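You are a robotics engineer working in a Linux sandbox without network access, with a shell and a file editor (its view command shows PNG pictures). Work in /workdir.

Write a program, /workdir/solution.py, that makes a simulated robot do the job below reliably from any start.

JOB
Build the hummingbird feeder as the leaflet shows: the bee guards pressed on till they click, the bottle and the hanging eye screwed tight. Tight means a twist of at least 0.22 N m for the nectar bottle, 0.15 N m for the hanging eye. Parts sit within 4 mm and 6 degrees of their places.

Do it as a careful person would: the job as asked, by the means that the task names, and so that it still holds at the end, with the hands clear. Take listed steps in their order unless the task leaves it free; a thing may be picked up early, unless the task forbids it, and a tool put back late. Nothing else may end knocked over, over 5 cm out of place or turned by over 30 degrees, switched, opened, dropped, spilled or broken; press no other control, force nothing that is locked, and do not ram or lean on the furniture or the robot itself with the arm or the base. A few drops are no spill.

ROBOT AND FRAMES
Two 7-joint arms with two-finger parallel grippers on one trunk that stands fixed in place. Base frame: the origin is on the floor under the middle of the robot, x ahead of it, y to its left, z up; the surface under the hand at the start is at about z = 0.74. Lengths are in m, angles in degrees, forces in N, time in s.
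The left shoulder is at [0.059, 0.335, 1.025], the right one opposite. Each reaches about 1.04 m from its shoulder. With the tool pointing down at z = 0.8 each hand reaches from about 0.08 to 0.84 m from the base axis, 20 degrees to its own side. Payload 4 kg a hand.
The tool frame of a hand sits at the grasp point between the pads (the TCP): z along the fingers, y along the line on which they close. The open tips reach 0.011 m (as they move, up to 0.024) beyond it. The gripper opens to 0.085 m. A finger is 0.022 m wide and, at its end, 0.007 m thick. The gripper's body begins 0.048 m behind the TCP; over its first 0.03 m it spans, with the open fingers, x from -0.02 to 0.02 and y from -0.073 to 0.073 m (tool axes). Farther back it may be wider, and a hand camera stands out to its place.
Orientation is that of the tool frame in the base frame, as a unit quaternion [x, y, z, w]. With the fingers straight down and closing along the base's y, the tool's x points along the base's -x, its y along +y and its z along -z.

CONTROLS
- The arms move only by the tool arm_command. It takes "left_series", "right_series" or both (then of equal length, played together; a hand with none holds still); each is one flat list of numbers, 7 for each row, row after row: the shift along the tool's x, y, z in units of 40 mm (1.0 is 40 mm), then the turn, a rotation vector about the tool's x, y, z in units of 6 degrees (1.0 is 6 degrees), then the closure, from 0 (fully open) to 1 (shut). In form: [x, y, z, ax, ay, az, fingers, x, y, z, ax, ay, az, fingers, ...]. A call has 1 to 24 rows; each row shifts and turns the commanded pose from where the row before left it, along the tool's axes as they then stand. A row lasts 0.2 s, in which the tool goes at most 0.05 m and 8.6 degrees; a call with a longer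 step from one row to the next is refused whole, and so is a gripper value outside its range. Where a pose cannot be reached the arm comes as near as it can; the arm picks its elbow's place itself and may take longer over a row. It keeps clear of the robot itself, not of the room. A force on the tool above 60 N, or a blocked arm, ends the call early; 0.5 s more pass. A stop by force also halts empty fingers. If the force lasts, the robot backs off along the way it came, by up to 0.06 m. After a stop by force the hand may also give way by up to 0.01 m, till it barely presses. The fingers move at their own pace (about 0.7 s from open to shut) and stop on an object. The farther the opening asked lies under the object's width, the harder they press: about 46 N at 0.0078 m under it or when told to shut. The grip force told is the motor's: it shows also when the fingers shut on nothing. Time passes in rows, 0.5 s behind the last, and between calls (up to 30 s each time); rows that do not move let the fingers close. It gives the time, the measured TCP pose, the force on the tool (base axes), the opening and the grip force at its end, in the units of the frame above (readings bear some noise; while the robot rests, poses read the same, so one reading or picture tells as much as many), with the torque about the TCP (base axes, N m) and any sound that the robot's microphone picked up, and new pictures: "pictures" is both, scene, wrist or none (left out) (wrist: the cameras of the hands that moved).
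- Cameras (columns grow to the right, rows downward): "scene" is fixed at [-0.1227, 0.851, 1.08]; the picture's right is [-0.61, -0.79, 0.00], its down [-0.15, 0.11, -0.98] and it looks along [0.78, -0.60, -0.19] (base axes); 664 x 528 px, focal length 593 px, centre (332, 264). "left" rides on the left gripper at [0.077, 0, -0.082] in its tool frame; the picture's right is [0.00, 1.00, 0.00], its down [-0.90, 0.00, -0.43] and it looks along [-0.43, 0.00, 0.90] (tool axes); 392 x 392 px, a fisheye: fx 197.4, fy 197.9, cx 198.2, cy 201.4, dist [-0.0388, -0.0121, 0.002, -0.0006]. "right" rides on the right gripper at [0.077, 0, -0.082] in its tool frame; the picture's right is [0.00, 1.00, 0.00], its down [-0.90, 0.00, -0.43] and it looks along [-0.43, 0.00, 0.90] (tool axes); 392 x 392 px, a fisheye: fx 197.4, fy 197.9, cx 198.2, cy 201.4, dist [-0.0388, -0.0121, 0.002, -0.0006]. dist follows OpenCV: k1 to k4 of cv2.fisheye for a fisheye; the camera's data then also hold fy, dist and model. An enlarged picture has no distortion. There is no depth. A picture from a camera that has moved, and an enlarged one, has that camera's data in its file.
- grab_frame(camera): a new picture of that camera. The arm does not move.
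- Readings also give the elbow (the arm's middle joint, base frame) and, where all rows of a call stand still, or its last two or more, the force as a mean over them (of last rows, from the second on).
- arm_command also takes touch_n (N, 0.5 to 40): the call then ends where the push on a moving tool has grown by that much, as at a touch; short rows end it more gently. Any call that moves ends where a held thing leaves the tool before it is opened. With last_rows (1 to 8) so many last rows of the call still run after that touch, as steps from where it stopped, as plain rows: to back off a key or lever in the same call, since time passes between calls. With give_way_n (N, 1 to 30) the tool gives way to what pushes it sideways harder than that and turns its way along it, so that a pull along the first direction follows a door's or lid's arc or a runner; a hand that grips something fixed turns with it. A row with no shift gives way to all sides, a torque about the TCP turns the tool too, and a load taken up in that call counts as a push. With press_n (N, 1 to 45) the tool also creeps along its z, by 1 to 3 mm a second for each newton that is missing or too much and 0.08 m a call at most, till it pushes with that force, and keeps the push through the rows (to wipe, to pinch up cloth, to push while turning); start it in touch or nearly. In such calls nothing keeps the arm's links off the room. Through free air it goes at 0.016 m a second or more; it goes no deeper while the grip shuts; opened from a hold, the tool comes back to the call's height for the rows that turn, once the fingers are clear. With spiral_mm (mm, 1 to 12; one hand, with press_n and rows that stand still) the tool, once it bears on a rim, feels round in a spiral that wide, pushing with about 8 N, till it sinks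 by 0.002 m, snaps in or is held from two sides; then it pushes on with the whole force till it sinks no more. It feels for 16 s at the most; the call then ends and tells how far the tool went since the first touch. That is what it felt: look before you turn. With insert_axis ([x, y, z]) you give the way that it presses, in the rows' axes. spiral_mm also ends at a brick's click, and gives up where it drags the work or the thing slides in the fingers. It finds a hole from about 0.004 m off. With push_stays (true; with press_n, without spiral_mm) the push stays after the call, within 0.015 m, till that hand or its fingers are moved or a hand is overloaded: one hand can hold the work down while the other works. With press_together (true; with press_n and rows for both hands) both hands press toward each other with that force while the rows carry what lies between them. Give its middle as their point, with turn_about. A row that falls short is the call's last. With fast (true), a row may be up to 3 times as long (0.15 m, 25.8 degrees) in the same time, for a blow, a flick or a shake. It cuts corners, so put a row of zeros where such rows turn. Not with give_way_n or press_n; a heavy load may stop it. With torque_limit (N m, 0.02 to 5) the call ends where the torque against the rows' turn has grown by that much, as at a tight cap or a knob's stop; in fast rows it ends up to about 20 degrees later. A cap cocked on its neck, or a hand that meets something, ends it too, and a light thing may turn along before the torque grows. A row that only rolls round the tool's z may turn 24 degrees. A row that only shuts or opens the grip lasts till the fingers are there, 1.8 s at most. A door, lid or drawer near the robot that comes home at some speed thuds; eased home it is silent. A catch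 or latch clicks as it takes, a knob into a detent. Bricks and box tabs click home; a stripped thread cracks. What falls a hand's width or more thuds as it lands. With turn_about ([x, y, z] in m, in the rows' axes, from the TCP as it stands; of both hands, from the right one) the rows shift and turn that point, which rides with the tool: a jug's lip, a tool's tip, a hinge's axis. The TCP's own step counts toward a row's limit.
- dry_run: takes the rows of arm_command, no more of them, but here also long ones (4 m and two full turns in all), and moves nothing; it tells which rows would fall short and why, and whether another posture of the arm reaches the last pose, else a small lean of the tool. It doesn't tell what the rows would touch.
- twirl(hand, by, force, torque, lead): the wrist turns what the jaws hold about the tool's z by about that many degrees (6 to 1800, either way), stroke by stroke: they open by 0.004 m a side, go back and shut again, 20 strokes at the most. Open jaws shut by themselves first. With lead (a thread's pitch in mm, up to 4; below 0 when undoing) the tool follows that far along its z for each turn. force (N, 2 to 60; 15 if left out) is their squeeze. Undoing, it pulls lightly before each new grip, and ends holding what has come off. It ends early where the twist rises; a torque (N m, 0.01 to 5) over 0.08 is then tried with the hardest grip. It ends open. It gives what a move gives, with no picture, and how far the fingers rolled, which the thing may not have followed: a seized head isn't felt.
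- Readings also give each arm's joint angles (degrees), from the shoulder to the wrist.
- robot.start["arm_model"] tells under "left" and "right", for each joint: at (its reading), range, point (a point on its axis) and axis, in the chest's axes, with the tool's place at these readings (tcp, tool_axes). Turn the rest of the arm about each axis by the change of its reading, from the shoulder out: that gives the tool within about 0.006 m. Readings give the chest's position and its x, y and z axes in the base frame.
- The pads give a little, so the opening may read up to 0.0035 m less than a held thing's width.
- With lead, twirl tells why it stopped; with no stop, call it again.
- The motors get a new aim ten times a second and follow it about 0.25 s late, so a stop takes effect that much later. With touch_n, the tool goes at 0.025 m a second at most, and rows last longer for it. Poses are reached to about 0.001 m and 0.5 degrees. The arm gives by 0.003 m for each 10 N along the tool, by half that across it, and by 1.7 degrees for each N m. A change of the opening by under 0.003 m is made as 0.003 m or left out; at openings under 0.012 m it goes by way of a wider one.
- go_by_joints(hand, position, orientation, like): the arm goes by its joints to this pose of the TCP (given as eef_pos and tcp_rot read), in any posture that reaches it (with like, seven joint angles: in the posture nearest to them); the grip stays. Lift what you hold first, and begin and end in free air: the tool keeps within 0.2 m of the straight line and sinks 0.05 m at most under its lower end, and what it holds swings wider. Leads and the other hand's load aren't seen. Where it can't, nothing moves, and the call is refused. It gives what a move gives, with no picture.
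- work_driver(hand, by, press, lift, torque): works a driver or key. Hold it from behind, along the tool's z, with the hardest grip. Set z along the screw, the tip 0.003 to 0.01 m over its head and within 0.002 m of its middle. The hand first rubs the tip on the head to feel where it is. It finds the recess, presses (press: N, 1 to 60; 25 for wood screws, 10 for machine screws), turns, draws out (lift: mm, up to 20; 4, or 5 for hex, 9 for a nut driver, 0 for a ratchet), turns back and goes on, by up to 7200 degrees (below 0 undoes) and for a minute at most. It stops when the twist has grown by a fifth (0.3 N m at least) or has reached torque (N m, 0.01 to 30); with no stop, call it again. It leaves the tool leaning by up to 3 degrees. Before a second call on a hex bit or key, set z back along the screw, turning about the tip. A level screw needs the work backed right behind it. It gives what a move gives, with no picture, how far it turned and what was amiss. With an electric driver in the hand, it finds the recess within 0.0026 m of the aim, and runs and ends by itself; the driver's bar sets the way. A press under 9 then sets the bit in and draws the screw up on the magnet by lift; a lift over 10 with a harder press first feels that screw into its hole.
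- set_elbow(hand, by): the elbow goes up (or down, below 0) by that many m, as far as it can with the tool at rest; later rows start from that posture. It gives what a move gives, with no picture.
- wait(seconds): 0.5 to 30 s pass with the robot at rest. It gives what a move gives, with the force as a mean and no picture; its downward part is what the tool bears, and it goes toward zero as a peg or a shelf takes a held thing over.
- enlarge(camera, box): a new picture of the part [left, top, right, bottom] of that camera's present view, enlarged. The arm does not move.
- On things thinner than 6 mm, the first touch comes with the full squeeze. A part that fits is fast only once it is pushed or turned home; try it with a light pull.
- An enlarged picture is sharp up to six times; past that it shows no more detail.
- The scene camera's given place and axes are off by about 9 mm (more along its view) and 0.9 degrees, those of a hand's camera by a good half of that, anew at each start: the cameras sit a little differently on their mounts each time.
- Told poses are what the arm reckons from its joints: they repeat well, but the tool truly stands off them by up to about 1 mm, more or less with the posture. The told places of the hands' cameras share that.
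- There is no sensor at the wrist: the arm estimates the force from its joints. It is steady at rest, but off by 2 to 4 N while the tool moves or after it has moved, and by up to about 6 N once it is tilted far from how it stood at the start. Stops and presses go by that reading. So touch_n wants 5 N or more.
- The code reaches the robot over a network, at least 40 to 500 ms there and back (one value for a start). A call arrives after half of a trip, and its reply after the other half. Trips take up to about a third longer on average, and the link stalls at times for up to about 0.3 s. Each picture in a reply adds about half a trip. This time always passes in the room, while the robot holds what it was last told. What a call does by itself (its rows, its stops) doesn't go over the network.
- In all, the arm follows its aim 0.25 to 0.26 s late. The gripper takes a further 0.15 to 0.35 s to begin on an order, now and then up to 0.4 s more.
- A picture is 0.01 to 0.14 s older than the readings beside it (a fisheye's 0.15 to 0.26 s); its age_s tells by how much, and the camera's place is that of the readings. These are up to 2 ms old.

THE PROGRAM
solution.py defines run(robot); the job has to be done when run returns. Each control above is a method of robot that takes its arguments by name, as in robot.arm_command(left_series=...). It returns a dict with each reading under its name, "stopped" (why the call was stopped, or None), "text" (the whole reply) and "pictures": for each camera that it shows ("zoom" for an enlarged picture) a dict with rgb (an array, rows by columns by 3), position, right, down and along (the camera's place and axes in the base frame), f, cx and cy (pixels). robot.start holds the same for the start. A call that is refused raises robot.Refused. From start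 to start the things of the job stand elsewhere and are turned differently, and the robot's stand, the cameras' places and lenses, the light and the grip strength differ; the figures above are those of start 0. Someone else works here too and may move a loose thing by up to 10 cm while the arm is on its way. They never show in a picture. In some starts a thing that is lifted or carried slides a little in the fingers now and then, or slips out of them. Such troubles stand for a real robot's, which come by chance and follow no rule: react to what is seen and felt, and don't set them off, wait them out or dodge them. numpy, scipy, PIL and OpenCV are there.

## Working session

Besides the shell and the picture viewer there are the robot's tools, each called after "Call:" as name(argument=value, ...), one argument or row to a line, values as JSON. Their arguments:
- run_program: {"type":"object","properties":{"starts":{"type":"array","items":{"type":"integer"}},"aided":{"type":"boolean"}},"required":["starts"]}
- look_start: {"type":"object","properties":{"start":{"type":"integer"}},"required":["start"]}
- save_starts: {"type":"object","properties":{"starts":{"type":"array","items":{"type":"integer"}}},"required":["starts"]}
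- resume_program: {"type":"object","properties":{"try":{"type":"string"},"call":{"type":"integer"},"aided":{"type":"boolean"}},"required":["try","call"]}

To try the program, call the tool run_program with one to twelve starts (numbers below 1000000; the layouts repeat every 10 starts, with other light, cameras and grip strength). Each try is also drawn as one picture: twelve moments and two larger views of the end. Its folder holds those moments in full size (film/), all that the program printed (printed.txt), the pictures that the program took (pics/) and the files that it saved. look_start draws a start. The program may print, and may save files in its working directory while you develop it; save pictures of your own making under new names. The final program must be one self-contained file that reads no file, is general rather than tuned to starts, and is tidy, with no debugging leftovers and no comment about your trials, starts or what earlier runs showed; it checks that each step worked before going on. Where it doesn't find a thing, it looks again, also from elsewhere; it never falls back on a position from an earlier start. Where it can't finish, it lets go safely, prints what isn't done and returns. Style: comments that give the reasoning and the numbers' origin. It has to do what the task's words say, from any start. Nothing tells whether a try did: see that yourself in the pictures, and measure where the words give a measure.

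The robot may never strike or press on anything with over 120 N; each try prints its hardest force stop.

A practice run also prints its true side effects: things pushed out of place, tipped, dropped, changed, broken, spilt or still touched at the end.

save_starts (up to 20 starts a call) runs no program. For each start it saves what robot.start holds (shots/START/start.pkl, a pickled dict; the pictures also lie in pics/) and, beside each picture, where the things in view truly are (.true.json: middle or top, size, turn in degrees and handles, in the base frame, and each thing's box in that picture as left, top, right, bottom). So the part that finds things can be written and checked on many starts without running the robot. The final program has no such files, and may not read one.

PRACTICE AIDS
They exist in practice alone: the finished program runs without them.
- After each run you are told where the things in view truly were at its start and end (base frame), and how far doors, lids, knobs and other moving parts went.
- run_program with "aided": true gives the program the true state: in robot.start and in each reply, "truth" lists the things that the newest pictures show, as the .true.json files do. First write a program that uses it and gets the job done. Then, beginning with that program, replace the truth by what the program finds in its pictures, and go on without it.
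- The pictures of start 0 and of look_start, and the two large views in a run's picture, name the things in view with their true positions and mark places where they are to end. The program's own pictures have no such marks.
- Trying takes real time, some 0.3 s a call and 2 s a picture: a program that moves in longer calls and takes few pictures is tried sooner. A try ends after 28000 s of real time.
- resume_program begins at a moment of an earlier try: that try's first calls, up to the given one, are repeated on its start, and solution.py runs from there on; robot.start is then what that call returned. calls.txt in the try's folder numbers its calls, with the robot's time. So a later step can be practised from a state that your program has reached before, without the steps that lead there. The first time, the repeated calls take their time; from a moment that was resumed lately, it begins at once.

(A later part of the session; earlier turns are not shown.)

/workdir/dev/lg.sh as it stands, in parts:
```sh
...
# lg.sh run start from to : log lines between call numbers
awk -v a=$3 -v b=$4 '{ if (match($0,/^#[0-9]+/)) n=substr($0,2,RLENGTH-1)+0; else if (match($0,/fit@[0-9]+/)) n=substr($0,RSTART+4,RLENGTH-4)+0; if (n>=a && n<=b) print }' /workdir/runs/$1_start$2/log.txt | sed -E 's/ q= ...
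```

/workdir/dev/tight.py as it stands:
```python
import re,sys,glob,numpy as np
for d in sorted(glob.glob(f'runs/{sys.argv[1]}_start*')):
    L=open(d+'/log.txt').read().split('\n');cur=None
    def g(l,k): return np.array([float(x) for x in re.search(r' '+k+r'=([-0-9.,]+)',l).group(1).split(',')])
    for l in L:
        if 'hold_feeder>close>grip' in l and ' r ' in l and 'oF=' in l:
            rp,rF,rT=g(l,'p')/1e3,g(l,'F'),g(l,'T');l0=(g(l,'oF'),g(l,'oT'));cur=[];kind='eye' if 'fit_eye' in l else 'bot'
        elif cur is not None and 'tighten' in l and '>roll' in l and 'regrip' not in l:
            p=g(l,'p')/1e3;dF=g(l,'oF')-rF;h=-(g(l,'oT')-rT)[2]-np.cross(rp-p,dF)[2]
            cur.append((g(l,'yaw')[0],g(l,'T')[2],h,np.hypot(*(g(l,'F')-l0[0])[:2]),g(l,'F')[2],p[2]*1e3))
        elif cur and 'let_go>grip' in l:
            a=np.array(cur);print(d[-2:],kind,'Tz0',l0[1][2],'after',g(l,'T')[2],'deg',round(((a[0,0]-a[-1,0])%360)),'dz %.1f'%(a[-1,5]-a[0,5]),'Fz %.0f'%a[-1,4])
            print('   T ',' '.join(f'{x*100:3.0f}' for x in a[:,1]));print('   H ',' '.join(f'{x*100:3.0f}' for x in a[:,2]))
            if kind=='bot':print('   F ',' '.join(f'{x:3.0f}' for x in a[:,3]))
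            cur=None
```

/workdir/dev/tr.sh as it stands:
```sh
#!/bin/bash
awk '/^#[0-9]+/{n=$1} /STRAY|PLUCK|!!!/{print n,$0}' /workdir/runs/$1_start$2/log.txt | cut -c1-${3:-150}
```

Call:
run_program(
  starts=[130,131,132,133,134,135,136,137,138,139,140,145],
)

```text
start 130: the program ran to its end; ended at 802 s after 596 calls; force stops 0; side effects: none; picture: runs/028_start130/film.png
truly, at the start (base frame, m): feeder base middle [0.72, 0.257, 0.767], turned 91.0 degrees; perch ring middle [0.74, 0.492, 0.747], turned -136.0 degrees; gasket middle [0.534, 0.274, 0.743], turned 100.0 degrees; feeder flower middle [0.585, 0.01, 0.747], turned 26.0 degrees; feeder flower middle [0.715, -0.046, 0.747], turned 58.0 degrees; feeder flower middle [0.66, -0.252, 0.747], turned 138.0 degrees; feeder flower middle [0.551, -0.096, 0.747], turned 89.0 degrees; feeder flower middle [0.691, -0.178, 0.747], turned -15.0 degrees; ant moat middle [0.706, 0.077, 0.75], turned -106.0 degrees; bee guard middle [0.521, -0.144, 0.747], turned -50.0 degrees; bee guard middle [0.51, 0.224, 0.747], turned 60.0 degrees; bee guard middle [0.817, -0.051, 0.747], turned 140.0 degrees; bee guard middle [0.763, -0.11, 0.747], turned 180.0 degrees; bee guard middle [0.497, 0.055, 0.747], turned -147.0 degrees; nectar bottle middle [0.58, 0.196, 0.769], turned -86.0 degrees; hanging eye middle [0.636, -0.054, 0.748], turned -54.0 degrees
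truly, at the end (base frame, m): feeder base middle [0.704, 0.246, 0.767], turned 25.0 degrees; perch ring middle [0.703, 0.246, 0.755], turned 98.0 degrees; feeder flower middle [0.712, 0.291, 0.777], turned -47.0 degrees; feeder flower middle [0.671, 0.214, 0.777], turned -46.0 degrees; feeder flower middle [0.75, 0.252, 0.777], turned 25.0 degrees; feeder flower middle [0.723, 0.204, 0.777], turned 97.0 degrees; feeder flower middle [0.663, 0.268, 0.777], turned -47.0 degrees; ant moat middle [0.703, 0.246, 0.901], turned -172.0 degrees; bee guard middle [0.724, 0.204, 0.792], turned -111.0 degrees; bee guard middle [0.664, 0.268, 0.792], turned 6.0 degrees; bee guard middle [0.67, 0.214, 0.792], turned 75.0 degrees; bee guard middle [0.713, 0.291, 0.792], turned 131.0 degrees; bee guard middle [0.75, 0.252, 0.792], turned 147.0 degrees; nectar bottle middle [0.704, 0.246, 0.848], turned -26.0 degrees; hanging eye middle [0.704, 0.246, 0.933], turned -143.0 degrees
hanging eye: stopped in row 4 (right hand): the held thing left the tool; the commanded pose is now the measured one
The feeder is built.

start 131: the program ran to its end; ended at 761 s after 596 calls; force stops 0; side effects: none; picture: runs/028_start131/film.png
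truly, at the start (base frame, m): feeder base middle [0.626, 0.237, 0.767], turned -2.0 degrees; perch ring middle [0.686, 0.498, 0.747], turned 41.0 degrees; gasket middle [0.59, 0.118, 0.743], turned -75.0 degrees; feeder flower middle [0.703, 0.107, 0.747], turned -171.0 degrees; feeder flower middle [0.547, -0.004, 0.747], turned -20.0 degrees; feeder flower middle [0.615, -0.274, 0.747], turned 170.0 degrees; feeder flower middle [0.709, -0.27, 0.747], turned -161.0 degrees; feeder flower middle [0.563, -0.123, 0.747], turned 166.0 degrees; ant moat middle [0.703, -0.202, 0.75], turned -178.0 degrees; bee guard middle [0.641, -0.226, 0.747], turned -74.0 degrees; bee guard middle [0.723, -0.077, 0.747], turned 175.0 degrees; bee guard middle [0.813, 0.177, 0.747], turned -59.0 degrees; bee guard middle [0.716, -0.138, 0.747], turned 88.0 degrees; bee guard middle [0.761, -0.083, 0.747], turned -113.0 degrees; nectar bottle middle [0.843, 0.015, 0.769], turned -118.0 degrees; hanging eye middle [0.611, 0.003, 0.748], turned 84.0 degrees
truly, at the end (base frame, m): feeder base middle [0.633, 0.242, 0.767], turned -56.0 degrees; perch ring middle [0.633, 0.24, 0.755], turned -55.0 degrees; gasket middle [0.633, 0.242, 0.773], turned -150.0 degrees; feeder flower middle [0.645, 0.197, 0.777], turned 160.0 degrees; feeder flower middle [0.678, 0.24, 0.777], turned 16.0 degrees; feeder flower middle [0.594, 0.216, 0.777], turned -128.0 degrees; feeder flower middle [0.648, 0.285, 0.777], turned 160.0 degrees; feeder flower middle [0.597, 0.27, 0.777], turned 160.0 degrees; ant moat middle [0.633, 0.242, 0.901], turned 168.0 degrees; bee guard middle [0.594, 0.216, 0.792], turned -119.0 degrees; bee guard middle [0.679, 0.24, 0.792], turned 117.0 degrees; bee guard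 middle [0.645, 0.197, 0.792], turned -133.0 degrees; bee guard middle [0.649, 0.285, 0.792], turned 29.0 degrees; bee guard middle [0.597, 0.27, 0.792], turned 173.0 degrees; nectar bottle middle [0.633, 0.242, 0.848], turned -4.0 degrees; hanging eye middle [0.632, 0.242, 0.933], turned 13.0 degrees
The feeder is built.

start 132: the program ran to its end; ended at 865 s after 607 calls; force stops 0; side effects: none; picture: runs/028_start132/film.png
truly, at the start (base frame, m): feeder base middle [0.749, 0.257, 0.767], turned 78.0 degrees; perch ring middle [0.662, 0.594, 0.747], turned -72.0 degrees; gasket middle [0.531, 0.283, 0.743], turned 111.0 degrees; feeder flower middle [0.618, -0.017, 0.747], turned -31.0 degrees; feeder flower middle [0.668, 0.135, 0.747], turned -19.0 degrees; feeder flower middle [0.54, -0.031, 0.747], turned -40.0 degrees; feeder flower middle [0.892, 0.005, 0.747], turned -42.0 degrees; feeder flower middle [0.672, -0.077, 0.747], turned 163.0 degrees; ant moat middle [0.731, -0.224, 0.75], turned -21.0 degrees; bee guard middle [0.503, 0.147, 0.747], turned 48.0 degrees; bee guard middle [0.541, 0.144, 0.747], turned -100.0 degrees; bee guard middle [0.726, -0.067, 0.747], turned -117.0 degrees; bee guard middle [0.792, 0.055, 0.747], turned 92.0 degrees; bee guard middle [0.583, -0.212, 0.747], turned -7.0 degrees; nectar bottle middle [0.607, 0.268, 0.769], turned -86.0 degrees; hanging eye middle [0.637, -0.259, 0.748], turned 25.0 degrees
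truly, at the end (base frame, m): feeder base middle [0.717, 0.264, 0.767], turned 8.0 degrees; perch ring middle [0.716, 0.265, 0.755], turned -133.0 degrees; gasket middle [0.716, 0.264, 0.773], turned 91.0 degrees; feeder flower middle [0.737, 0.305, 0.777], turned -64.0 degrees; feeder flower middle [0.762, 0.256, 0.777], turned 152.0 degrees; feeder flower middle [0.685, 0.297, 0.777], turned -62.0 degrees; feeder flower middle [0.675, 0.243, 0.777], turned 154.0 degrees; feeder flower middle [0.723, 0.218, 0.777], turned 155.0 degrees; ant moat middle [0.717, 0.263, 0.901], turned -32.0 degrees; bee guard middle [0.675, 0.243, 0.792], turned -19.0 degrees; bee guard middle [0.723, 0.218, 0.792], turned 175.0 degrees; bee guard middle [0.762, 0.256, 0.792], turned 178.0 degrees; bee guard middle [0.738, 0.304, 0.792], turned 10.0 degrees; bee guard middle [0.684, 0.297, 0.792], turned -44.0 degrees; nectar bottle middle [0.717, 0.264, 0.848], turned 144.0 degrees; hanging eye middle [0.717, 0.264, 0.933], turned -94.0 degrees
The feeder is built.

start 133: the program ran to its end; ended at 873 s after 661 calls; force stops 0; side effects: none; picture: runs/028_start133/film.png
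truly, at the start (base frame, m): feeder base middle [0.748, 0.214, 0.767], turned 87.0 degrees; perch ring middle [0.608, 0.479, 0.747], turned 81.0 degrees; gasket middle [0.595, 0.206, 0.743], turned 160.0 degrees; feeder flower middle [0.562, 0.268, 0.747], turned -116.0 degrees; feeder flower middle [0.739, -0.105, 0.747], turned 84.0 degrees; feeder flower middle [0.635, 0.1, 0.747], turned 102.0 degrees; feeder flower middle [0.518, -0.289, 0.747], turned -133.0 degrees; feeder flower middle [0.795, -0.204, 0.747], turned -172.0 degrees; ant moat middle [0.562, 0.09, 0.75], turned -48.0 degrees; bee guard middle [0.476, 0.326, 0.747], turned -58.0 degrees; bee guard middle [0.529, -0.105, 0.747], turned 63.0 degrees; bee guard middle [0.729, -0.156, 0.747], turned 90.0 degrees; bee guard middle [0.604, -0.186, 0.747], turned 173.0 degrees; bee guard middle [0.6, -0.254, 0.747], turned 95.0 degrees; nectar bottle middle [0.769, 0.032, 0.769], turned 71.0 degrees; hanging eye middle [0.672, -0.126, 0.748], turned 82.0 degrees
truly, at the end (base frame, m): feeder base middle [0.701, 0.222, 0.767], turned 28.0 degrees; perch ring middle [0.699, 0.222, 0.755], turned -116.0 degrees; gasket middle [0.701, 0.221, 0.773], turned 129.0 degrees; feeder flower middle [0.723, 0.181, 0.777], turned 172.0 degrees; feeder flower middle [0.707, 0.267, 0.777], turned 28.0 degrees; feeder flower middle [0.67, 0.188, 0.777], turned 101.0 degrees; feeder flower middle [0.659, 0.241, 0.777], turned -116.0 degrees; feeder flower middle [0.746, 0.23, 0.777], turned -44.0 degrees; ant moat middle [0.701, 0.222, 0.901], turned -94.0 degrees; bee guard middle [0.669, 0.188, 0.792], turned -114.0 degrees; bee guard middle [0.746, 0.23, 0.792], turned 1.0 degrees; bee guard middle [0.66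, 0.242, 0.792], turned 43.0 degrees; bee guard middle [0.723, 0.181, 0.792], turned 125.0 degrees; bee guard middle [0.707, 0.267, 0.792], turned 93.0 degrees; nectar bottle middle [0.701, 0.222, 0.848], turned -123.0 degrees; hanging eye middle [0.701, 0.221, 0.933], turned 96.0 degrees
gasket: stopped in row 2 (right hand): the held thing left the tool; the commanded pose is now the measured one
The feeder is built.

start 134: the program ran to its end; ended at 1063 s after 712 calls; force stops 0; side effects: none; picture: runs/028_start134/film.png
truly, at the start (base frame, m): feeder base middle [0.756, 0.242, 0.767], turned 43.0 degrees; perch ring middle [0.704, 0.548, 0.747], turned -25.0 degrees; gasket middle [0.503, 0.443, 0.743], turned 20.0 degrees; feeder flower middle [0.518, -0.117, 0.747], turned -110.0 degrees; feeder flower middle [0.535, 0.248, 0.747], turned -134.0 degrees; feeder flower middle [0.746, 0.083, 0.747], turned -112.0 degrees; feeder flower middle [0.609, 0.059, 0.747], turned 142.0 degrees; feeder flower middle [0.689, 0.009, 0.747], turned 64.0 degrees; ant moat middle [0.652, -0.075, 0.75], turned -63.0 degrees; bee guard middle [0.596, 0.227, 0.747], turned 136.0 degrees; bee guard middle [0.688, 0.078, 0.747], turned 162.0 degrees; bee guard middle [0.719, -0.069, 0.747], turned 5.0 degrees; bee guard middle [0.865, -0.049, 0.747], turned -87.0 degrees; bee guard middle [0.787, -0.055, 0.747], turned 29.0 degrees; nectar bottle middle [0.484, 0.154, 0.769], turned 6.0 degrees; hanging eye middle [0.545, 0.025, 0.748], turned 69.0 degrees
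truly, at the end (base frame, m): feeder base middle [0.701, 0.246, 0.767], turned -18.0 degrees; perch ring middle [0.7, 0.245, 0.755], turned -91.0 degrees; gasket middle [0.701, 0.246, 0.773], turned 20.0 degrees; feeder flower middle [0.655, 0.246, 0.777], turned -92.0 degrees; feeder flower middle [0.738, 0.273, 0.777], turned 125.0 degrees; feeder flower middle [0.738, 0.219, 0.777], turned -163.0 degrees; feeder flower middle [0.687, 0.202, 0.777], turned 52.0 degrees; feeder flower middle [0.686, 0.29, 0.777], turned -19.0 degrees; ant moat middle [0.701, 0.246, 0.901], turned -103.0 degrees; bee guard middle [0.738, 0.219, 0.792], turned 131.0 degrees; bee guard middle [0.738, 0.273, 0.792], turned 126.0 degrees; bee guard middle [0.687, 0.29, 0.792], turned -32.0 degrees; bee guard middle [0.687, 0.202, 0.792], turned 92.0 degrees; bee guard middle [0.655, 0.246, 0.792], turned -13.0 degrees; nectar bottle middle [0.701, 0.246, 0.848], turned 42.0 degrees; hanging eye middle [0.701, 0.246, 0.933], turned 163.0 degrees
bee guard: the fingers missed the bee guard
bee guard: stopped in row 6 (left hand): the held thing left the tool; the commanded pose is now the measured one
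nectar bottle: stopped in row 8 (left hand): the held thing left the tool; the commanded pose is now the measured one
The feeder is built.

start 135: the program ran to its end; ended at 893 s after 587 calls; force stops 0; side effects: none; picture: runs/028_start135/film.png
truly, at the start (base frame, m): feeder base middle [0.686, 0.282, 0.767], turned -66.0 degrees; perch ring middle [0.702, 0.534, 0.747], turned -28.0 degrees; gasket middle [0.533, 0.35, 0.743], turned -172.0 degrees; feeder flower middle [0.537, 0.187, 0.747], turned -174.0 degrees; feeder flower middle [0.505, 0.28, 0.747], turned 6.0 degrees; feeder flower middle [0.569, -0.253, 0.747], turned -72.0 degrees; feeder flower middle [0.684, -0.283, 0.747], turned -26.0 degrees; feeder flower middle [0.574, 0.073, 0.747], turned -89.0 degrees; ant moat middle [0.543, -0.153, 0.75], turned 108.0 degrees; bee guard middle [0.798, 0.122, 0.747], turned 131.0 degrees; bee guard middle [0.601, -0.093, 0.747], turned 39.0 degrees; bee guard middle [0.674, -0.015, 0.747], turned 41.0 degrees; bee guard middle [0.725, -0.126, 0.747], turned 147.0 degrees; bee guard middle [0.508, -0.299, 0.747], turned -51.0 degrees; nectar bottle middle [0.693, 0.093, 0.769], turned -33.0 degrees; hanging eye middle [0.831, -0.112, 0.748], turned 10.0 degrees
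truly, at the end (base frame, m): feeder base middle [0.698, 0.274, 0.767], turned -124.0 degrees; perch ring middle [0.697, 0.272, 0.755], turned -51.0 degrees; gasket middle [0.699, 0.274, 0.773], turned 125.0 degrees; feeder flower middle [0.744, 0.275, 0.777], turned 164.0 degrees; feeder flower middle [0.714, 0.231, 0.777], turned -51.0 degrees; feeder flower middle [0.661, 0.245, 0.777], turned -124.0 degrees; feeder flower middle [0.66, 0.299, 0.777], turned -52.0 degrees; feeder flower middle [0.711, 0.318, 0.777], turned 164.0 degrees; ant moat middle [0.698, 0.274, 0.901], turned 111.0 degrees; bee guard middle [0.714, 0.231, 0.792], turned 61.0 degrees; bee guard middle [0.711, 0.318, 0.792], turned -32.0 degrees; bee guard middle [0.744, 0.276, 0.792], turned -29.0 degrees; bee guard middle [0.662, 0.245, 0.792], turned 114.0 degrees; bee guard middle [0.66, 0.3, 0.792], turned -76.0 degrees; nectar bottle middle [0.698, 0.274, 0.848], turned 77.0 degrees; hanging eye middle [0.698, 0.274, 0.933], turned -3.0 degrees
The feeder is built.

start 136: the program ran to its end; ended at 1041 s after 687 calls; force stops 0; side effects: none; picture: runs/028_start136/film.png
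truly, at the start (base frame, m): feeder base middle [0.672, 0.134, 0.767], turned 6.0 degrees; perch ring middle [0.702, 0.499, 0.747], turned 91.0 degrees; gasket middle [0.546, 0.281, 0.743], turned 102.0 degrees; feeder flower middle [0.532, -0.21, 0.747], turned 173.0 degrees; feeder flower middle [0.627, -0.385, 0.747], turned -6.0 degrees; feeder flower middle [0.769, -0.172, 0.747], turned -109.0 degrees; feeder flower middle [0.553, -0.312, 0.747], turned 106.0 degrees; feeder flower middle [0.933, -0.194, 0.747], turned -164.0 degrees; ant moat middle [0.537, 0.053, 0.75], turned -64.0 degrees; bee guard middle [0.705, -0.228, 0.747], turned -26.0 degrees; bee guard middle [0.561, -0.136, 0.747], turned -78.0 degrees; bee guard middle [0.693, 0.021, 0.747], turned -164.0 degrees; bee guard middle [0.657, -0.014, 0.747], turned -151.0 degrees; bee guard middle [0.658, -0.233, 0.747], turned 136.0 degrees; nectar bottle middle [0.528, -0.04, 0.769], turned -174.0 degrees; hanging eye middle [0.751, -0.073, 0.748], turned 42.0 degrees
truly, at the end (base frame, m): feeder base middle [0.684, 0.131, 0.767], turned -55.0 degrees; perch ring middle [0.683, 0.131, 0.755], turned 18.0 degrees; gasket middle [0.684, 0.131, 0.773], turned -77.0 degrees; feeder flower middle [0.698, 0.174, 0.777], turned 162.0 degrees; feeder flower middle [0.73, 0.131, 0.777], turned 18.0 degrees; feeder flower middle [0.647, 0.158, 0.777], turned -126.0 degrees; feeder flower middle [0.698, 0.087, 0.777], turned 90.0 degrees; feeder flower middle [0.647, 0.104, 0.777], turned 90.0 degrees; ant moat middle [0.684, 0.131, 0.901], turned -123.0 degrees; bee guard middle [0.646, 0.104, 0.792], turned -80.0 degrees; bee guard middle [0.73, 0.13, 0.792], turned -149.0 degrees; bee guard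 middle [0.698, 0.087, 0.792], turned 153.0 degrees; bee guard middle [0.699, 0.174, 0.792], turned 137.0 degrees; bee guard middle [0.647, 0.158, 0.792], turned 94.0 degrees; nectar bottle middle [0.684, 0.131, 0.848], turned -28.0 degrees; hanging eye middle [0.684, 0.131, 0.933], turned -91.0 degrees
perch ring: the bee guard is not where it was seen
flower: the flower is not where it was seen
bee guard: the bee guard is not where it was seen
hanging eye: it has slid in the fingers
The feeder is built.

start 137: the program ran to its end; ended at 959 s after 613 calls; force stops 0; side effects: none; picture: runs/028_start137/film.png
truly, at the start (base frame, m): feeder base middle [0.749, 0.142, 0.767], turned 24.0 degrees; perch ring middle [0.686, 0.417, 0.747], turned -15.0 degrees; gasket middle [0.57, 0.147, 0.743], turned -119.0 degrees; feeder flower middle [0.602, 0.064, 0.747], turned 132.0 degrees; feeder flower middle [0.53, 0.071, 0.747], turned 110.0 degrees; feeder flower middle [0.823, -0.001, 0.747], turned -113.0 degrees; feeder flower middle [0.65, -0.276, 0.747], turned -7.0 degrees; feeder flower middle [0.591, -0.18, 0.747], turned -66.0 degrees; ant moat middle [0.659, -0.1, 0.75], turned 74.0 degrees; bee guard middle [0.595, 0.244, 0.747], turned -83.0 degrees; bee guard middle [0.581, -0.033, 0.747], turned 135.0 degrees; bee guard middle [0.546, -0.077, 0.747], turned -171.0 degrees; bee guard middle [0.72, -0.078, 0.747], turned 132.0 degrees; bee guard middle [0.656, -0.201, 0.747], turned -143.0 degrees; nectar bottle middle [0.764, -0.29, 0.769], turned 107.0 degrees; hanging eye middle [0.718, -0.001, 0.748], turned 26.0 degrees
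truly, at the end (base frame, m): feeder base middle [0.69, 0.155, 0.767], turned -41.0 degrees; perch ring middle [0.688, 0.155, 0.755], turned -112.0 degrees; gasket middle [0.69, 0.155, 0.773], turned -136.0 degrees; feeder flower middle [0.66, 0.12, 0.777], turned 31.0 degrees; feeder flower middle [0.715, 0.116, 0.777], turned 103.0 degrees; feeder flower middle [0.648, 0.172, 0.777], turned -113.0 degrees; feeder flower middle [0.735, 0.166, 0.777], turned -113.0 degrees; feeder flower middle [0.693, 0.201, 0.777], turned -114.0 degrees; ant moat middle [0.69, 0.155, 0.901], turned 16.0 degrees; bee guard middle [0.714, 0.116, 0.792], turned -138.0 degrees; bee guard middle [0.735, 0.166, 0.792], turned 77.0 degrees; bee guard middle [0.694, 0.201, 0.792], turned 161.0 degrees; bee guard middle [0.648, 0.173, 0.792], turned 37.0 degrees; bee guard middle [0.66, 0.12, 0.792], turned 174.0 degrees; nectar bottle middle [0.69, 0.155, 0.848], turned -178.0 degrees; hanging eye middle [0.69, 0.155, 0.933], turned 74.0 degrees
The feeder is built.

start 138: the program ran to its end; ended at 1205 s after 725 calls; force stops 0; side effects: none; picture: runs/028_start138/film.png
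truly, at the start (base frame, m): feeder base middle [0.714, 0.18, 0.767], turned -113.0 degrees; perch ring middle [0.716, 0.415, 0.747], turned -4.0 degrees; gasket middle [0.554, 0.389, 0.743], turned 96.0 degrees; feeder flower middle [0.762, -0.166, 0.747], turned 100.0 degrees; feeder flower middle [0.568, 0.052, 0.747], turned 164.0 degrees; feeder flower middle [0.541, 0.12, 0.747], turned 1.0 degrees; feeder flower middle [0.875, -0.25, 0.747], turned -42.0 degrees; feeder flower middle [0.653, -0.414, 0.747], turned -107.0 degrees; ant moat middle [0.583, -0.166, 0.75], turned 41.0 degrees; bee guard middle [0.717, -0.246, 0.747], turned -147.0 degrees; bee guard middle [0.637, -0.262, 0.747], turned 65.0 degrees; bee guard middle [0.814, -0.325, 0.747], turned 173.0 degrees; bee guard middle [0.505, -0.211, 0.747], turned 68.0 degrees; bee guard middle [0.559, -0.297, 0.747], turned 92.0 degrees; nectar bottle middle [0.751, -0.004, 0.769], turned -42.0 degrees; hanging eye middle [0.689, -0.167, 0.748], turned -79.0 degrees
truly, at the end (base frame, m): feeder base middle [0.693, 0.179, 0.767], turned 176.0 degrees; perch ring middle [0.693, 0.179, 0.755], turned 176.0 degrees; feeder flower middle [0.717, 0.14, 0.777], turned 104.0 degrees; feeder flower middle [0.695, 0.225, 0.777], turned 104.0 degrees; feeder flower middle [0.663, 0.144, 0.777], turned -112.0 degrees; feeder flower middle [0.737, 0.19, 0.777], turned -112.0 degrees; feeder flower middle [0.65, 0.196, 0.777], turned -39.0 degrees; ant moat middle [0.693, 0.179, 0.901], turned 27.0 degrees; bee guard middle [0.65, 0.197, 0.792], turned 167.0 degrees; bee guard middle [0.696, 0.225, 0.792], turned 7.0 degrees; bee guard middle [0.663, 0.144, 0.792], turned 117.0 degrees; bee guard middle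 [0.717, 0.14, 0.792], turned 40.0 degrees; bee guard middle [0.737, 0.19, 0.792], turned 80.0 degrees; nectar bottle middle [0.693, 0.179, 0.848], turned -54.0 degrees; hanging eye middle [0.693, 0.179, 0.933], turned -106.0 degrees
perch ring: the fingers missed the perch ring
perch ring: the perch ring is not where it was seen
flower: the flower is not where it was seen
The feeder is built.

start 139: the program ran to its end; ended at 891 s after 589 calls; force stops 0; side effects: none; picture: runs/028_start139/film.png
truly, at the start (base frame, m): feeder base middle [0.69, 0.2, 0.767], turned -90.0 degrees; perch ring middle [0.743, 0.448, 0.747], turned 51.0 degrees; gasket middle [0.53, 0.447, 0.743], turned -104.0 degrees; feeder flower middle [0.522, 0.115, 0.747], turned -104.0 degrees; feeder flower middle [0.57, -0.306, 0.747], turned 89.0 degrees; feeder flower middle [0.848, -0.001, 0.747], turned -114.0 degrees; feeder flower middle [0.693, -0.205, 0.747], turned -10.0 degrees; feeder flower middle [0.566, -0.074, 0.747], turned 84.0 degrees; ant moat middle [0.528, 0.202, 0.75], turned 23.0 degrees; bee guard middle [0.663, -0.094, 0.747], turned 50.0 degrees; bee guard middle [0.826, 0.151, 0.747], turned -96.0 degrees; bee guard middle [0.589, 0.047, 0.747], turned 92.0 degrees; bee guard middle [0.566, 0.087, 0.747], turned -174.0 degrees; bee guard middle [0.576, 0.002, 0.747], turned -103.0 degrees; nectar bottle middle [0.726, 0.041, 0.769], turned 20.0 degrees; hanging eye middle [0.506, -0.038, 0.748], turned 137.0 degrees
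truly, at the end (base frame, m): feeder base middle [0.702, 0.196, 0.767], turned -153.0 degrees; perch ring middle [0.7, 0.196, 0.755], turned -8.0 degrees; gasket middle [0.702, 0.196, 0.773], turned 82.0 degrees; feeder flower middle [0.68, 0.237, 0.777], turned -152.0 degrees; feeder flower middle [0.734, 0.228, 0.777], turned -10.0 degrees; feeder flower middle [0.742, 0.175, 0.777], turned -81.0 degrees; feeder flower middle [0.656, 0.188, 0.777], turned -10.0 degrees; feeder flower middle [0.694, 0.15, 0.777], turned -10.0 degrees; ant moat middle [0.702, 0.196, 0.901], turned 40.0 degrees; bee guard middle [0.694, 0.15, 0.792], turned -49.0 degrees; bee guard middle [0.656, 0.189, 0.792], turned 176.0 degrees; bee guard middle [0.743, 0.175, 0.792], turned -7.0 degrees; bee guard middle [0.681, 0.237, 0.792], turned 115.0 degrees; bee guard middle [0.734, 0.228, 0.792], turned -154.0 degrees; nectar bottle middle [0.702, 0.196, 0.848], turned -30.0 degrees; hanging eye middle [0.702, 0.196, 0.933], turned 158.0 degrees
ant moat: the fingers missed the ant moat
The feeder is built.

start 140: the program ran to its end; ended at 782 s after 607 calls; force stops 0; side effects: none; picture: runs/028_start140/film.png
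truly, at the start (base frame, m): feeder base middle [0.72, 0.257, 0.767], turned 91.0 degrees; perch ring middle [0.74, 0.492, 0.747], turned -136.0 degrees; gasket middle [0.534, 0.274, 0.743], turned 100.0 degrees; feeder flower middle [0.585, 0.01, 0.747], turned 26.0 degrees; feeder flower middle [0.715, -0.046, 0.747], turned 58.0 degrees; feeder flower middle [0.66, -0.252, 0.747], turned 138.0 degrees; feeder flower middle [0.551, -0.096, 0.747], turned 89.0 degrees; feeder flower middle [0.691, -0.178, 0.747], turned -15.0 degrees; ant moat middle [0.706, 0.077, 0.75], turned -106.0 degrees; bee guard middle [0.521, -0.144, 0.747], turned -50.0 degrees; bee guard middle [0.511, 0.224, 0.747], turned 60.0 degrees; bee guard middle [0.817, -0.052, 0.747], turned 140.0 degrees; bee guard middle [0.763, -0.11, 0.747], turned 180.0 degrees; bee guard middle [0.497, 0.055, 0.747], turned -147.0 degrees; nectar bottle middle [0.58, 0.196, 0.769], turned -86.0 degrees; hanging eye middle [0.636, -0.055, 0.748], turned -54.0 degrees
truly, at the end (base frame, m): feeder base middle [0.704, 0.245, 0.767], turned 19.0 degrees; perch ring middle [0.703, 0.246, 0.755], turned 92.0 degrees; gasket middle [0.704, 0.246, 0.773], turned 90.0 degrees; feeder flower middle [0.667, 0.217, 0.777], turned -52.0 degrees; feeder flower middle [0.716, 0.289, 0.777], turned 19.0 degrees; feeder flower middle [0.666, 0.271, 0.777], turned 164.0 degrees; feeder flower middle [0.72, 0.202, 0.777], turned 91.0 degrees; feeder flower middle [0.749, 0.246, 0.777], turned -123.0 degrees; ant moat middle [0.703, 0.246, 0.901], turned -178.0 degrees; bee guard middle [0.719, 0.202, 0.792], turned -121.0 degrees; bee guard middle [0.666, 0.271, 0.792], turned 7.0 degrees; bee guard middle [0.667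, 0.217, 0.792], turned 70.0 degrees; bee guard middle [0.717, 0.289, 0.792], turned 124.0 degrees; bee guard middle [0.75, 0.246, 0.792], turned 140.0 degrees; nectar bottle middle [0.704, 0.245, 0.848], turned -33.0 degrees; hanging eye middle [0.704, 0.245, 0.933], turned -25.0 degrees
The feeder is built.

start 145: the program ran to its end; ended at 879 s after 622 calls; force stops 0; side effects: none; picture: runs/028_start145/film.png
truly, at the start (base frame, m): feeder base middle [0.686, 0.282, 0.767], turned -66.0 degrees; perch ring middle [0.702, 0.534, 0.747], turned -28.0 degrees; gasket middle [0.533, 0.35, 0.743], turned -172.0 degrees; feeder flower middle [0.537, 0.187, 0.747], turned -174.0 degrees; feeder flower middle [0.505, 0.28, 0.747], turned 6.0 degrees; feeder flower middle [0.569, -0.253, 0.747], turned -72.0 degrees; feeder flower middle [0.684, -0.283, 0.747], turned -26.0 degrees; feeder flower middle [0.574, 0.073, 0.747], turned -89.0 degrees; ant moat middle [0.543, -0.153, 0.75], turned 108.0 degrees; bee guard middle [0.798, 0.122, 0.747], turned 131.0 degrees; bee guard middle [0.601, -0.093, 0.747], turned 39.0 degrees; bee guard middle [0.674, -0.015, 0.747], turned 41.0 degrees; bee guard middle [0.725, -0.126, 0.747], turned 147.0 degrees; bee guard middle [0.508, -0.299, 0.747], turned -51.0 degrees; nectar bottle middle [0.693, 0.093, 0.769], turned -33.0 degrees; hanging eye middle [0.831, -0.112, 0.748], turned 10.0 degrees
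truly, at the end (base frame, m): feeder base middle [0.702, 0.273, 0.767], turned -133.0 degrees; perch ring middle [0.701, 0.274, 0.755], turned -60.0 degrees; gasket middle [0.702, 0.274, 0.773], turned 116.0 degrees; feeder flower middle [0.72, 0.315, 0.777], turned 83.0 degrees; feeder flower middle [0.747, 0.268, 0.777], turned 11.0 degrees; feeder flower middle [0.668, 0.304, 0.777], turned -61.0 degrees; feeder flower middle [0.662, 0.251, 0.777], turned 11.0 degrees; feeder flower middle [0.711, 0.229, 0.777], turned -133.0 degrees; ant moat middle [0.701, 0.274, 0.901], turned 118.0 degrees; bee guard middle [0.661, 0.251, 0.792], turned 107.0 degrees; bee guard middle [0.747, 0.268, 0.792], turned -40.0 degrees; bee guard middle [0.711, 0.228, 0.792], turned -38.0 degrees; bee guard middle [0.721, 0.315, 0.792], turned 114.0 degrees; bee guard middle [0.668, 0.304, 0.792], turned -56.0 degrees; nectar bottle middle [0.702, 0.273, 0.848], turned 30.0 degrees; hanging eye middle [0.702, 0.273, 0.933], turned -113.0 degrees
ant moat: the ant moat is not where it was seen
The feeder is built.
```

```bash
cd /workdir; grep -c BUG runs/028_start*/log.txt | grep -v ":0"; python3 dev/tight.py 028 | grep -v "^   F" | awk '/^[0-9]/{printf "%s\n",$0} /^   [TH]/{n=NF; s=""; for(i=(n-7>2?n-7:2);i<=n;i++) s=s" "$i; printf "    %s%s\n",$1,s}' | paste - - - | cut -c1-190; for d in runs/028_start*; do echo -n "$(grep -c 'heard.*snap' $d/log.txt) "; done; echo; grep -ho "heard[^]']*" runs/028_start*/log.txt | sed 's/[0-9.]* s//g' | sort | uniq -c
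```

```text
30 bot Tz0 0.05 after -0.18 deg 12 dz 0.5 Fz 4	    T 22 21 40 48 52 47 6	    H 24 20 43 50 52 57 42
30 eye Tz0 -0.07 after -0.07 deg 18 dz -0.4 Fz 6	    T 37 29 30 39 46 41 43 7	    H 70 46 66 66 72 66 70 28
31 bot Tz0 0.17 after 0.09 deg 0 dz 0.1 Fz 5	    T 52 37 61 67 66 22 25 6	    H 15 23 22 23 18 32 23 30
31 eye Tz0 0.25 after 0.18 deg 1 dz -0.1 Fz 5	    T 47 38 42 46 46 17 3	    H 33 24 21 33 54 15 18
32 bot Tz0 -0.05 after -0.17 deg 17 dz 1.0 Fz 4	    T 29 31 32 43 49 49 26 3	    H 16 27 28 29 43 45 74 75
32 eye Tz0 -0.3 after -0.25 deg 25 dz 0.0 Fz 6	    T 14 34 11 42 43 37 56 -9	    H 22 46 21 68 67 49 60 21
33 bot Tz0 -0.03 after 0.11 deg 6 dz -0.1 Fz 4	    T 56 44 34 45 53 55 17 9	    H 11 7 15 31 38 41 49 67
33 eye Tz0 0.03 after 0.15 deg 10 dz -0.1 Fz 5	    T 26 37 24 50 44 37 43 7	    H 80 68 15 85 84 28 41 38
34 bot Tz0 0.01 after 0.06 deg 10 dz 0.6 Fz 3	    T 47 59 57 55 64 62 21 12	    H 7 19 22 -0 5 18 22 4
34 eye Tz0 0.1 after 0.08 deg 21 dz -0.1 Fz 4	    T 50 58 67 67 56 63 34 3	    H 11 5 26 13 11 22 2 -36
35 bot Tz0 0.16 after -0.03 deg 9 dz 0.4 Fz 4	    T 36 51 56 62 65 66 6	    H -11 -11 -8 3 -5 1 -26
35 eye Tz0 -0.09 after 0.09 deg 12 dz -0.1 Fz 4	    T 39 38 39 40 47 43 23 -8	    H 19 9 31 28 37 25 13 -28
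36 bot Tz0 0.14 after 0.02 deg 2 dz -0.1 Fz 5	    T 26 35 50 50 54 15 10	    H 14 24 28 35 40 34 25
36 eye Tz0 0.04 after 0.06 deg 22 dz -0.1 Fz 5	    T 51 50 56 53 62 53 23 -6	    H 10 24 39 9 39 31 12 -21
37 bot Tz0 0.09 after 0.09 deg 6 dz 0.1 Fz 4	    T 22 41 42 42 58 12	    H 26 35 43 36 40 32
37 eye Tz0 0.08 after 0.04 deg 13 dz 0.1 Fz 3	    T 28 38 33 44 39 39 50 -1	    H 9 37 13 30 21 26 51 -5
38 bot Tz0 0.0 after -0.05 deg 15 dz 0.8 Fz 5	    T 46 45 38 36 50 64 55 11	    H 13 22 27 22 30 31 39 54
38 eye Tz0 0.03 after -0.05 deg 19 dz -0.1 Fz 4	    T 31 31 34 39 35 43 53 11	    H 18 23 34 37 28 24 48 5
39 bot Tz0 -0.03 after 0.01 deg 10 dz 1.0 Fz 3	    T 44 24 36 46 53 45 15 7	    H 9 13 18 19 21 25 15 31
39 eye Tz0 -0.05 after -0.11 deg 13 dz 0.0 Fz 5	    T 38 37 37 43 43 41 42 11	    H 43 43 37 40 49 40 43 31
40 bot Tz0 0.05 after -0.11 deg 18 dz 1.4 Fz 6	    T 29 33 39 47 36 48 51 2	    H 10 9 4 16 17 16 16 22
40 eye Tz0 0.01 after -0.09 deg 23 dz 0.4 Fz 4	    T 40 38 37 36 43 47 43 9	    H 38 43 31 37 42 40 43 9
45 bot Tz0 -0.04 after -0.15 deg 13 dz 1.0 Fz 3	    T 24 19 23 23 70 58 19 -9	    H 12 23 30 18 38 43 63 66
45 eye Tz0 0.02 after -0.24 deg 34 dz -0.2 Fz 2	    T 59 46 50 55 50 50 25 -12	    H 46 20 15 29 21 61 12 4
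5 5 5 5 5 5 5 5 5 5 5 5 
     60 heard:nap
```

```bash
cd /workdir; for n in 130 133 134 136 138 139 145; do echo "== $n"; dev/tr.sh 028 $n; done
```

```text
== 130
#456 !!! [585] hanging eye: stopped in row 4 (right hand): the held thing left the tool; the commanded pose is now the measured one
#596 !!! [802] The feeder is built.
== 133
#124 !!! [167] gasket: stopped in row 2 (right hand): the held thing left the tool; the commanded pose is now the measured one
#661 !!! [873] The feeder is built.
== 134
#301 !!! [413] bee guard: the fingers missed the bee guard
#317 !!! [437] bee guard: stopped in row 6 (left hand): the held thing left the tool; the commanded pose is now the measured one
#436 !!! [615] nectar bottle: stopped in row 8 (left hand): the held thing left the tool; the commanded pose is now the measured one
#712 !!! [1063] The feeder is built.
== 136
#65 !!! [101] perch ring: the bee guard is not where it was seen
#235 !!! [336] flower: the flower is not where it was seen
#351 !!! [502] bee guard: the bee guard is not where it was seen
#557 !!! [828] hanging eye: it has slid in the fingers
#687 !!! [1040] The feeder is built.
== 138
#58 !!! [98] perch ring: the fingers missed the perch ring
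#68 !!! [114] perch ring: the perch ring is not where it was seen
#240 !!! [360] flower: the flower is not where it was seen
#725 !!! [1204] The feeder is built.
== 139
#414 !!! [594] ant moat: the fingers missed the ant moat
#589 !!! [890] The feeder is built.
== 145
#421 !!! [574] ant moat: the ant moat is not where it was seen
#622 !!! [879] The feeder is built.
```

View /workdir/runs/028_start138/film.png

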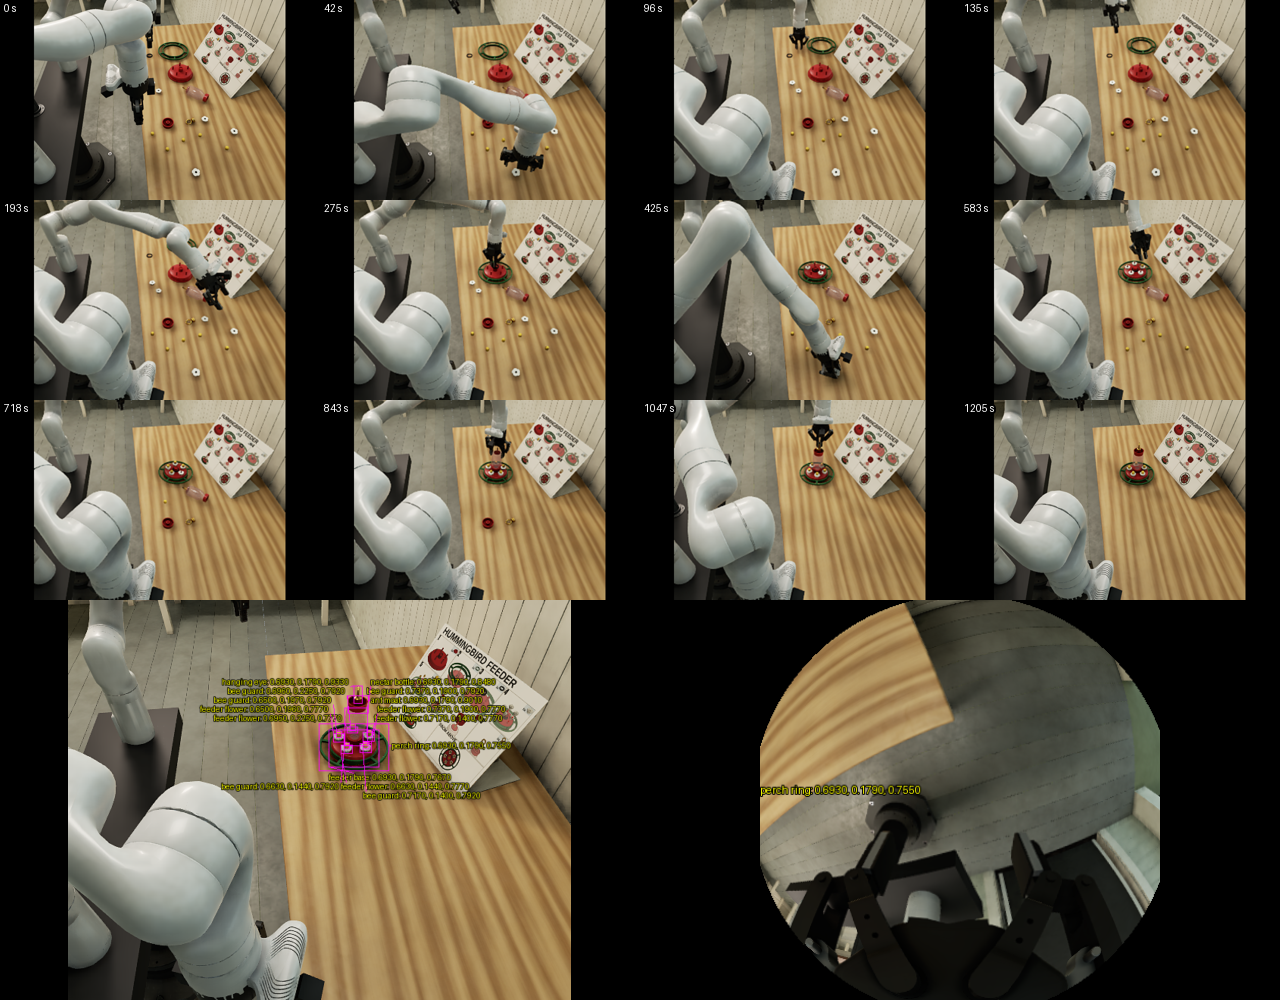

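```bash
cd /workdir; python3 dev/tight.py 028 | grep -A3 "^3[45] bot\|^40 bot\|^34 eye" | cut -c1-200; grep -n "fit_bottle.*\(tighten\|hold_feeder>close>grip\|let_go\)" runs/028_start135/log.txt | sed -E 's/ q=[-0-9,]+//; s/step>fit_bottle>screw_on>//' | cut -c1-220
```

```text
34 bot Tz0 0.01 after 0.06 deg 10 dz 0.6 Fz 3
   T   22  38  41  47  59  57  55  64  62  21  12
   H    8 -13  -5   7  19  22  -0   5  18  22   4
   F    3   4   5   4   5   6   7   7   8   7   6
34 eye Tz0 0.1 after 0.08 deg 21 dz -0.1 Fz 4
   T   24  28  30  34  39  35  30  35  42  37  45  43  40  38  35  39  38  47  43  49  54  53  53  59  56  61  56  59  60  58  50  61  59  52  47  53  50  50  54  57  50  58  67  67  56  63  34   3
   H   -5  -0 -11   3   5   4  -3  12  26   3   4  27   5  22  15  20  10   7  14   8   4   4   2   6   8  -3  -1  17   5   8  11  -2  13   1   2  18   5   1  17   9  11   5  26  13  11  22   2 -36
35 bot Tz0 0.16 after -0.03 deg 9 dz 0.4 Fz 4
   T   36  51  56  62  65  66   6
   H  -11 -11  -8   3  -5   1 -26
   F    4   6   5   6   7   8   7
--
40 bot Tz0 0.05 after -0.11 deg 18 dz 1.4 Fz 6
   T   23  28  26  29  29  33  39  47  36  48  51   2
   H    9   6  13  18  10   9   4  16  17  16  16  22
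   F    3   5   5   7   6   6   5   5   5   7  10  10
351:#335 [454] put_on>fetch>set_down>let_go>relax l n=1 p=657.9,540.6,823.9 yaw=-80 tilt=-45.0 F=-1.9,1.3,1.2 T=-0.15,-0.36,0.01 w=58.0 gf=40  
352:#336 [456] put_on>fetch>set_down>let_go>grip l n=1 p=657.9,540.5,823.9 yaw=-80 tilt=-45.0 F=-1.8,1.1,1.4 T=-0.15,-0.37,0.01 w=79.6 gf=0  
353:#337 [457] put_on>fetch>set_down>let_go>glide l n=3 p=666.3,489.2,875.4 yaw=-80 tilt=-45.0 F=-0.7,1.9,-0.9 T=0.08,-0.14,-0.08 w=79.6 gf=0  
404:#389 [551] hold_feeder>close>grip r n=1 p=666.9,219.7,805.5 yaw=70 tilt=69.9 F=-3.8,0.6,0.6 T=0.07,0.07,-0.12 w=15.5 gf=40 | oF=-1.1,0.0,5.3 oT=-0.06,-0.26,0.16 ow=58.0  
405:#390 [552] tighten>wind>roll l n=1 p=690.3,278.2,886.2 yaw=74 tilt=0.1 F=2.4,0.1,6.2 T=-0.11,-0.26,0.36 w=58.0 gf=40 | oF=-4.8,-0.4,0.8 oT=0.15,-0.27,0.03 ow=15.5  
406:#391 [553] tighten>wind>roll l n=1 p=690.6,277.7,886.2 yaw=69 tilt=0.1 F=4.7,-0.3,5.7 T=-0.31,-0.17,0.51 w=58.0 gf=39 | oF=-7.6,-1.2,1.8 oT=0.12,0.04,0.17 ow=15.5  
407:#392 [554] tighten>wind>roll l n=1 p=690.9,277.5,886.3 yaw=67 tilt=0.1 F=3.2,-1.9,6.3 T=0.00,-0.20,0.56 w=58.0 gf=40 | oF=-8.0,-0.7,1.5 oT=0.06,0.02,0.17 ow=15.5  
408:#393 [555] tighten>wind>roll l n=1 p=691.2,277.1,886.3 yaw=65 tilt=0.1 F=5.0,-1.5,5.1 T=-0.13,-0.16,0.62 w=58.0 gf=40 | oF=-9.0,-0.4,2.0 oT=0.13,0.01,0.12 ow=15.5  
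409:#394 [556] tighten>wind>roll l n=1 p=691.1,277.3,886.6 yaw=63 tilt=0.1 F=5.7,-2.4,5.2 T=-0.03,-0.14,0.65 w=58.0 gf=40 | oF=-9.9,-0.2,3.3 oT=0.09,0.05,0.26 ow=15.5  
410:#395 [557] tighten>wind>roll l n=1 p=692.1,276.9,886.5 yaw=61 tilt=0.2 F=6.8,-1.8,5.4 T=-0.27,-0.30,0.66 w=58.0 gf=40 | oF=-9.9,0.1,3.2 oT=0.21,0.13,0.21 ow=15.5  
411:#396 [558] tighten>wind>roll l n=1 p=691.7,279.0,886.6 yaw=65 tilt=0.4 F=5.9,0.7,4.5 T=-0.17,-0.35,0.06 w=58.0 gf=40 | oF=-5.8,4.2,1.9 oT=0.06,0.10,0.35 ow=15.5  
412:#397 [559] let_go>relax l n=1 p=693.0,277.9,886.4 yaw=65 tilt=0.2 F=2.8,-0.3,-0.6 T=-0.11,-0.39,0.16 w=58.0 gf=40 | oF=-4.9,2.7,2.1 oT=0.06,-0.04,0.33 ow=15.5  
413:#398 [560] let_go>grip l n=1 p=691.8,279.1,886.8 yaw=65 tilt=0.0 F=0.4,0.7,-0.1 T=-0.14,-0.09,-0.03 w=71.6 gf=0 | oF=0.9,-0.7,0.7 oT=-0.04,0.08,0.11 ow=15.5  
414:#399 [561] let_go>glide l n=2 p=692.3,279.5,927.2 yaw=65 tilt=0.2 F=-0.3,-1.4,1.1 T=0.04,-0.15,-0.03 w=71.6 gf=0 | oF=0.4,-0.6,1.5 oT=0.10,-0.05,0.01 ow=15.5  
415:#400 [562] let_go>relax r n=1 p=668.5,219.1,805.8 yaw=69 tilt=69.9 F=-0.9,0.4,1.0 T=0.10,-0.03,0.03 w=15.5 gf=40  
416:#401 [564] let_go>grip r n=1 p=669.3,218.8,805.6 yaw=69 tilt=69.9 F=-0.2,0.2,-0.7 T=0.06,0.13,0.26 w=27.9 gf=0  
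417:#402 [565] let_go>glide r n=2 p=657.1,183.2,819.7 yaw=70 tilt=69.9 F=-0.7,0.3,-0.3 T=0.14,0.07,0.08 w=27.9 gf=0  
```

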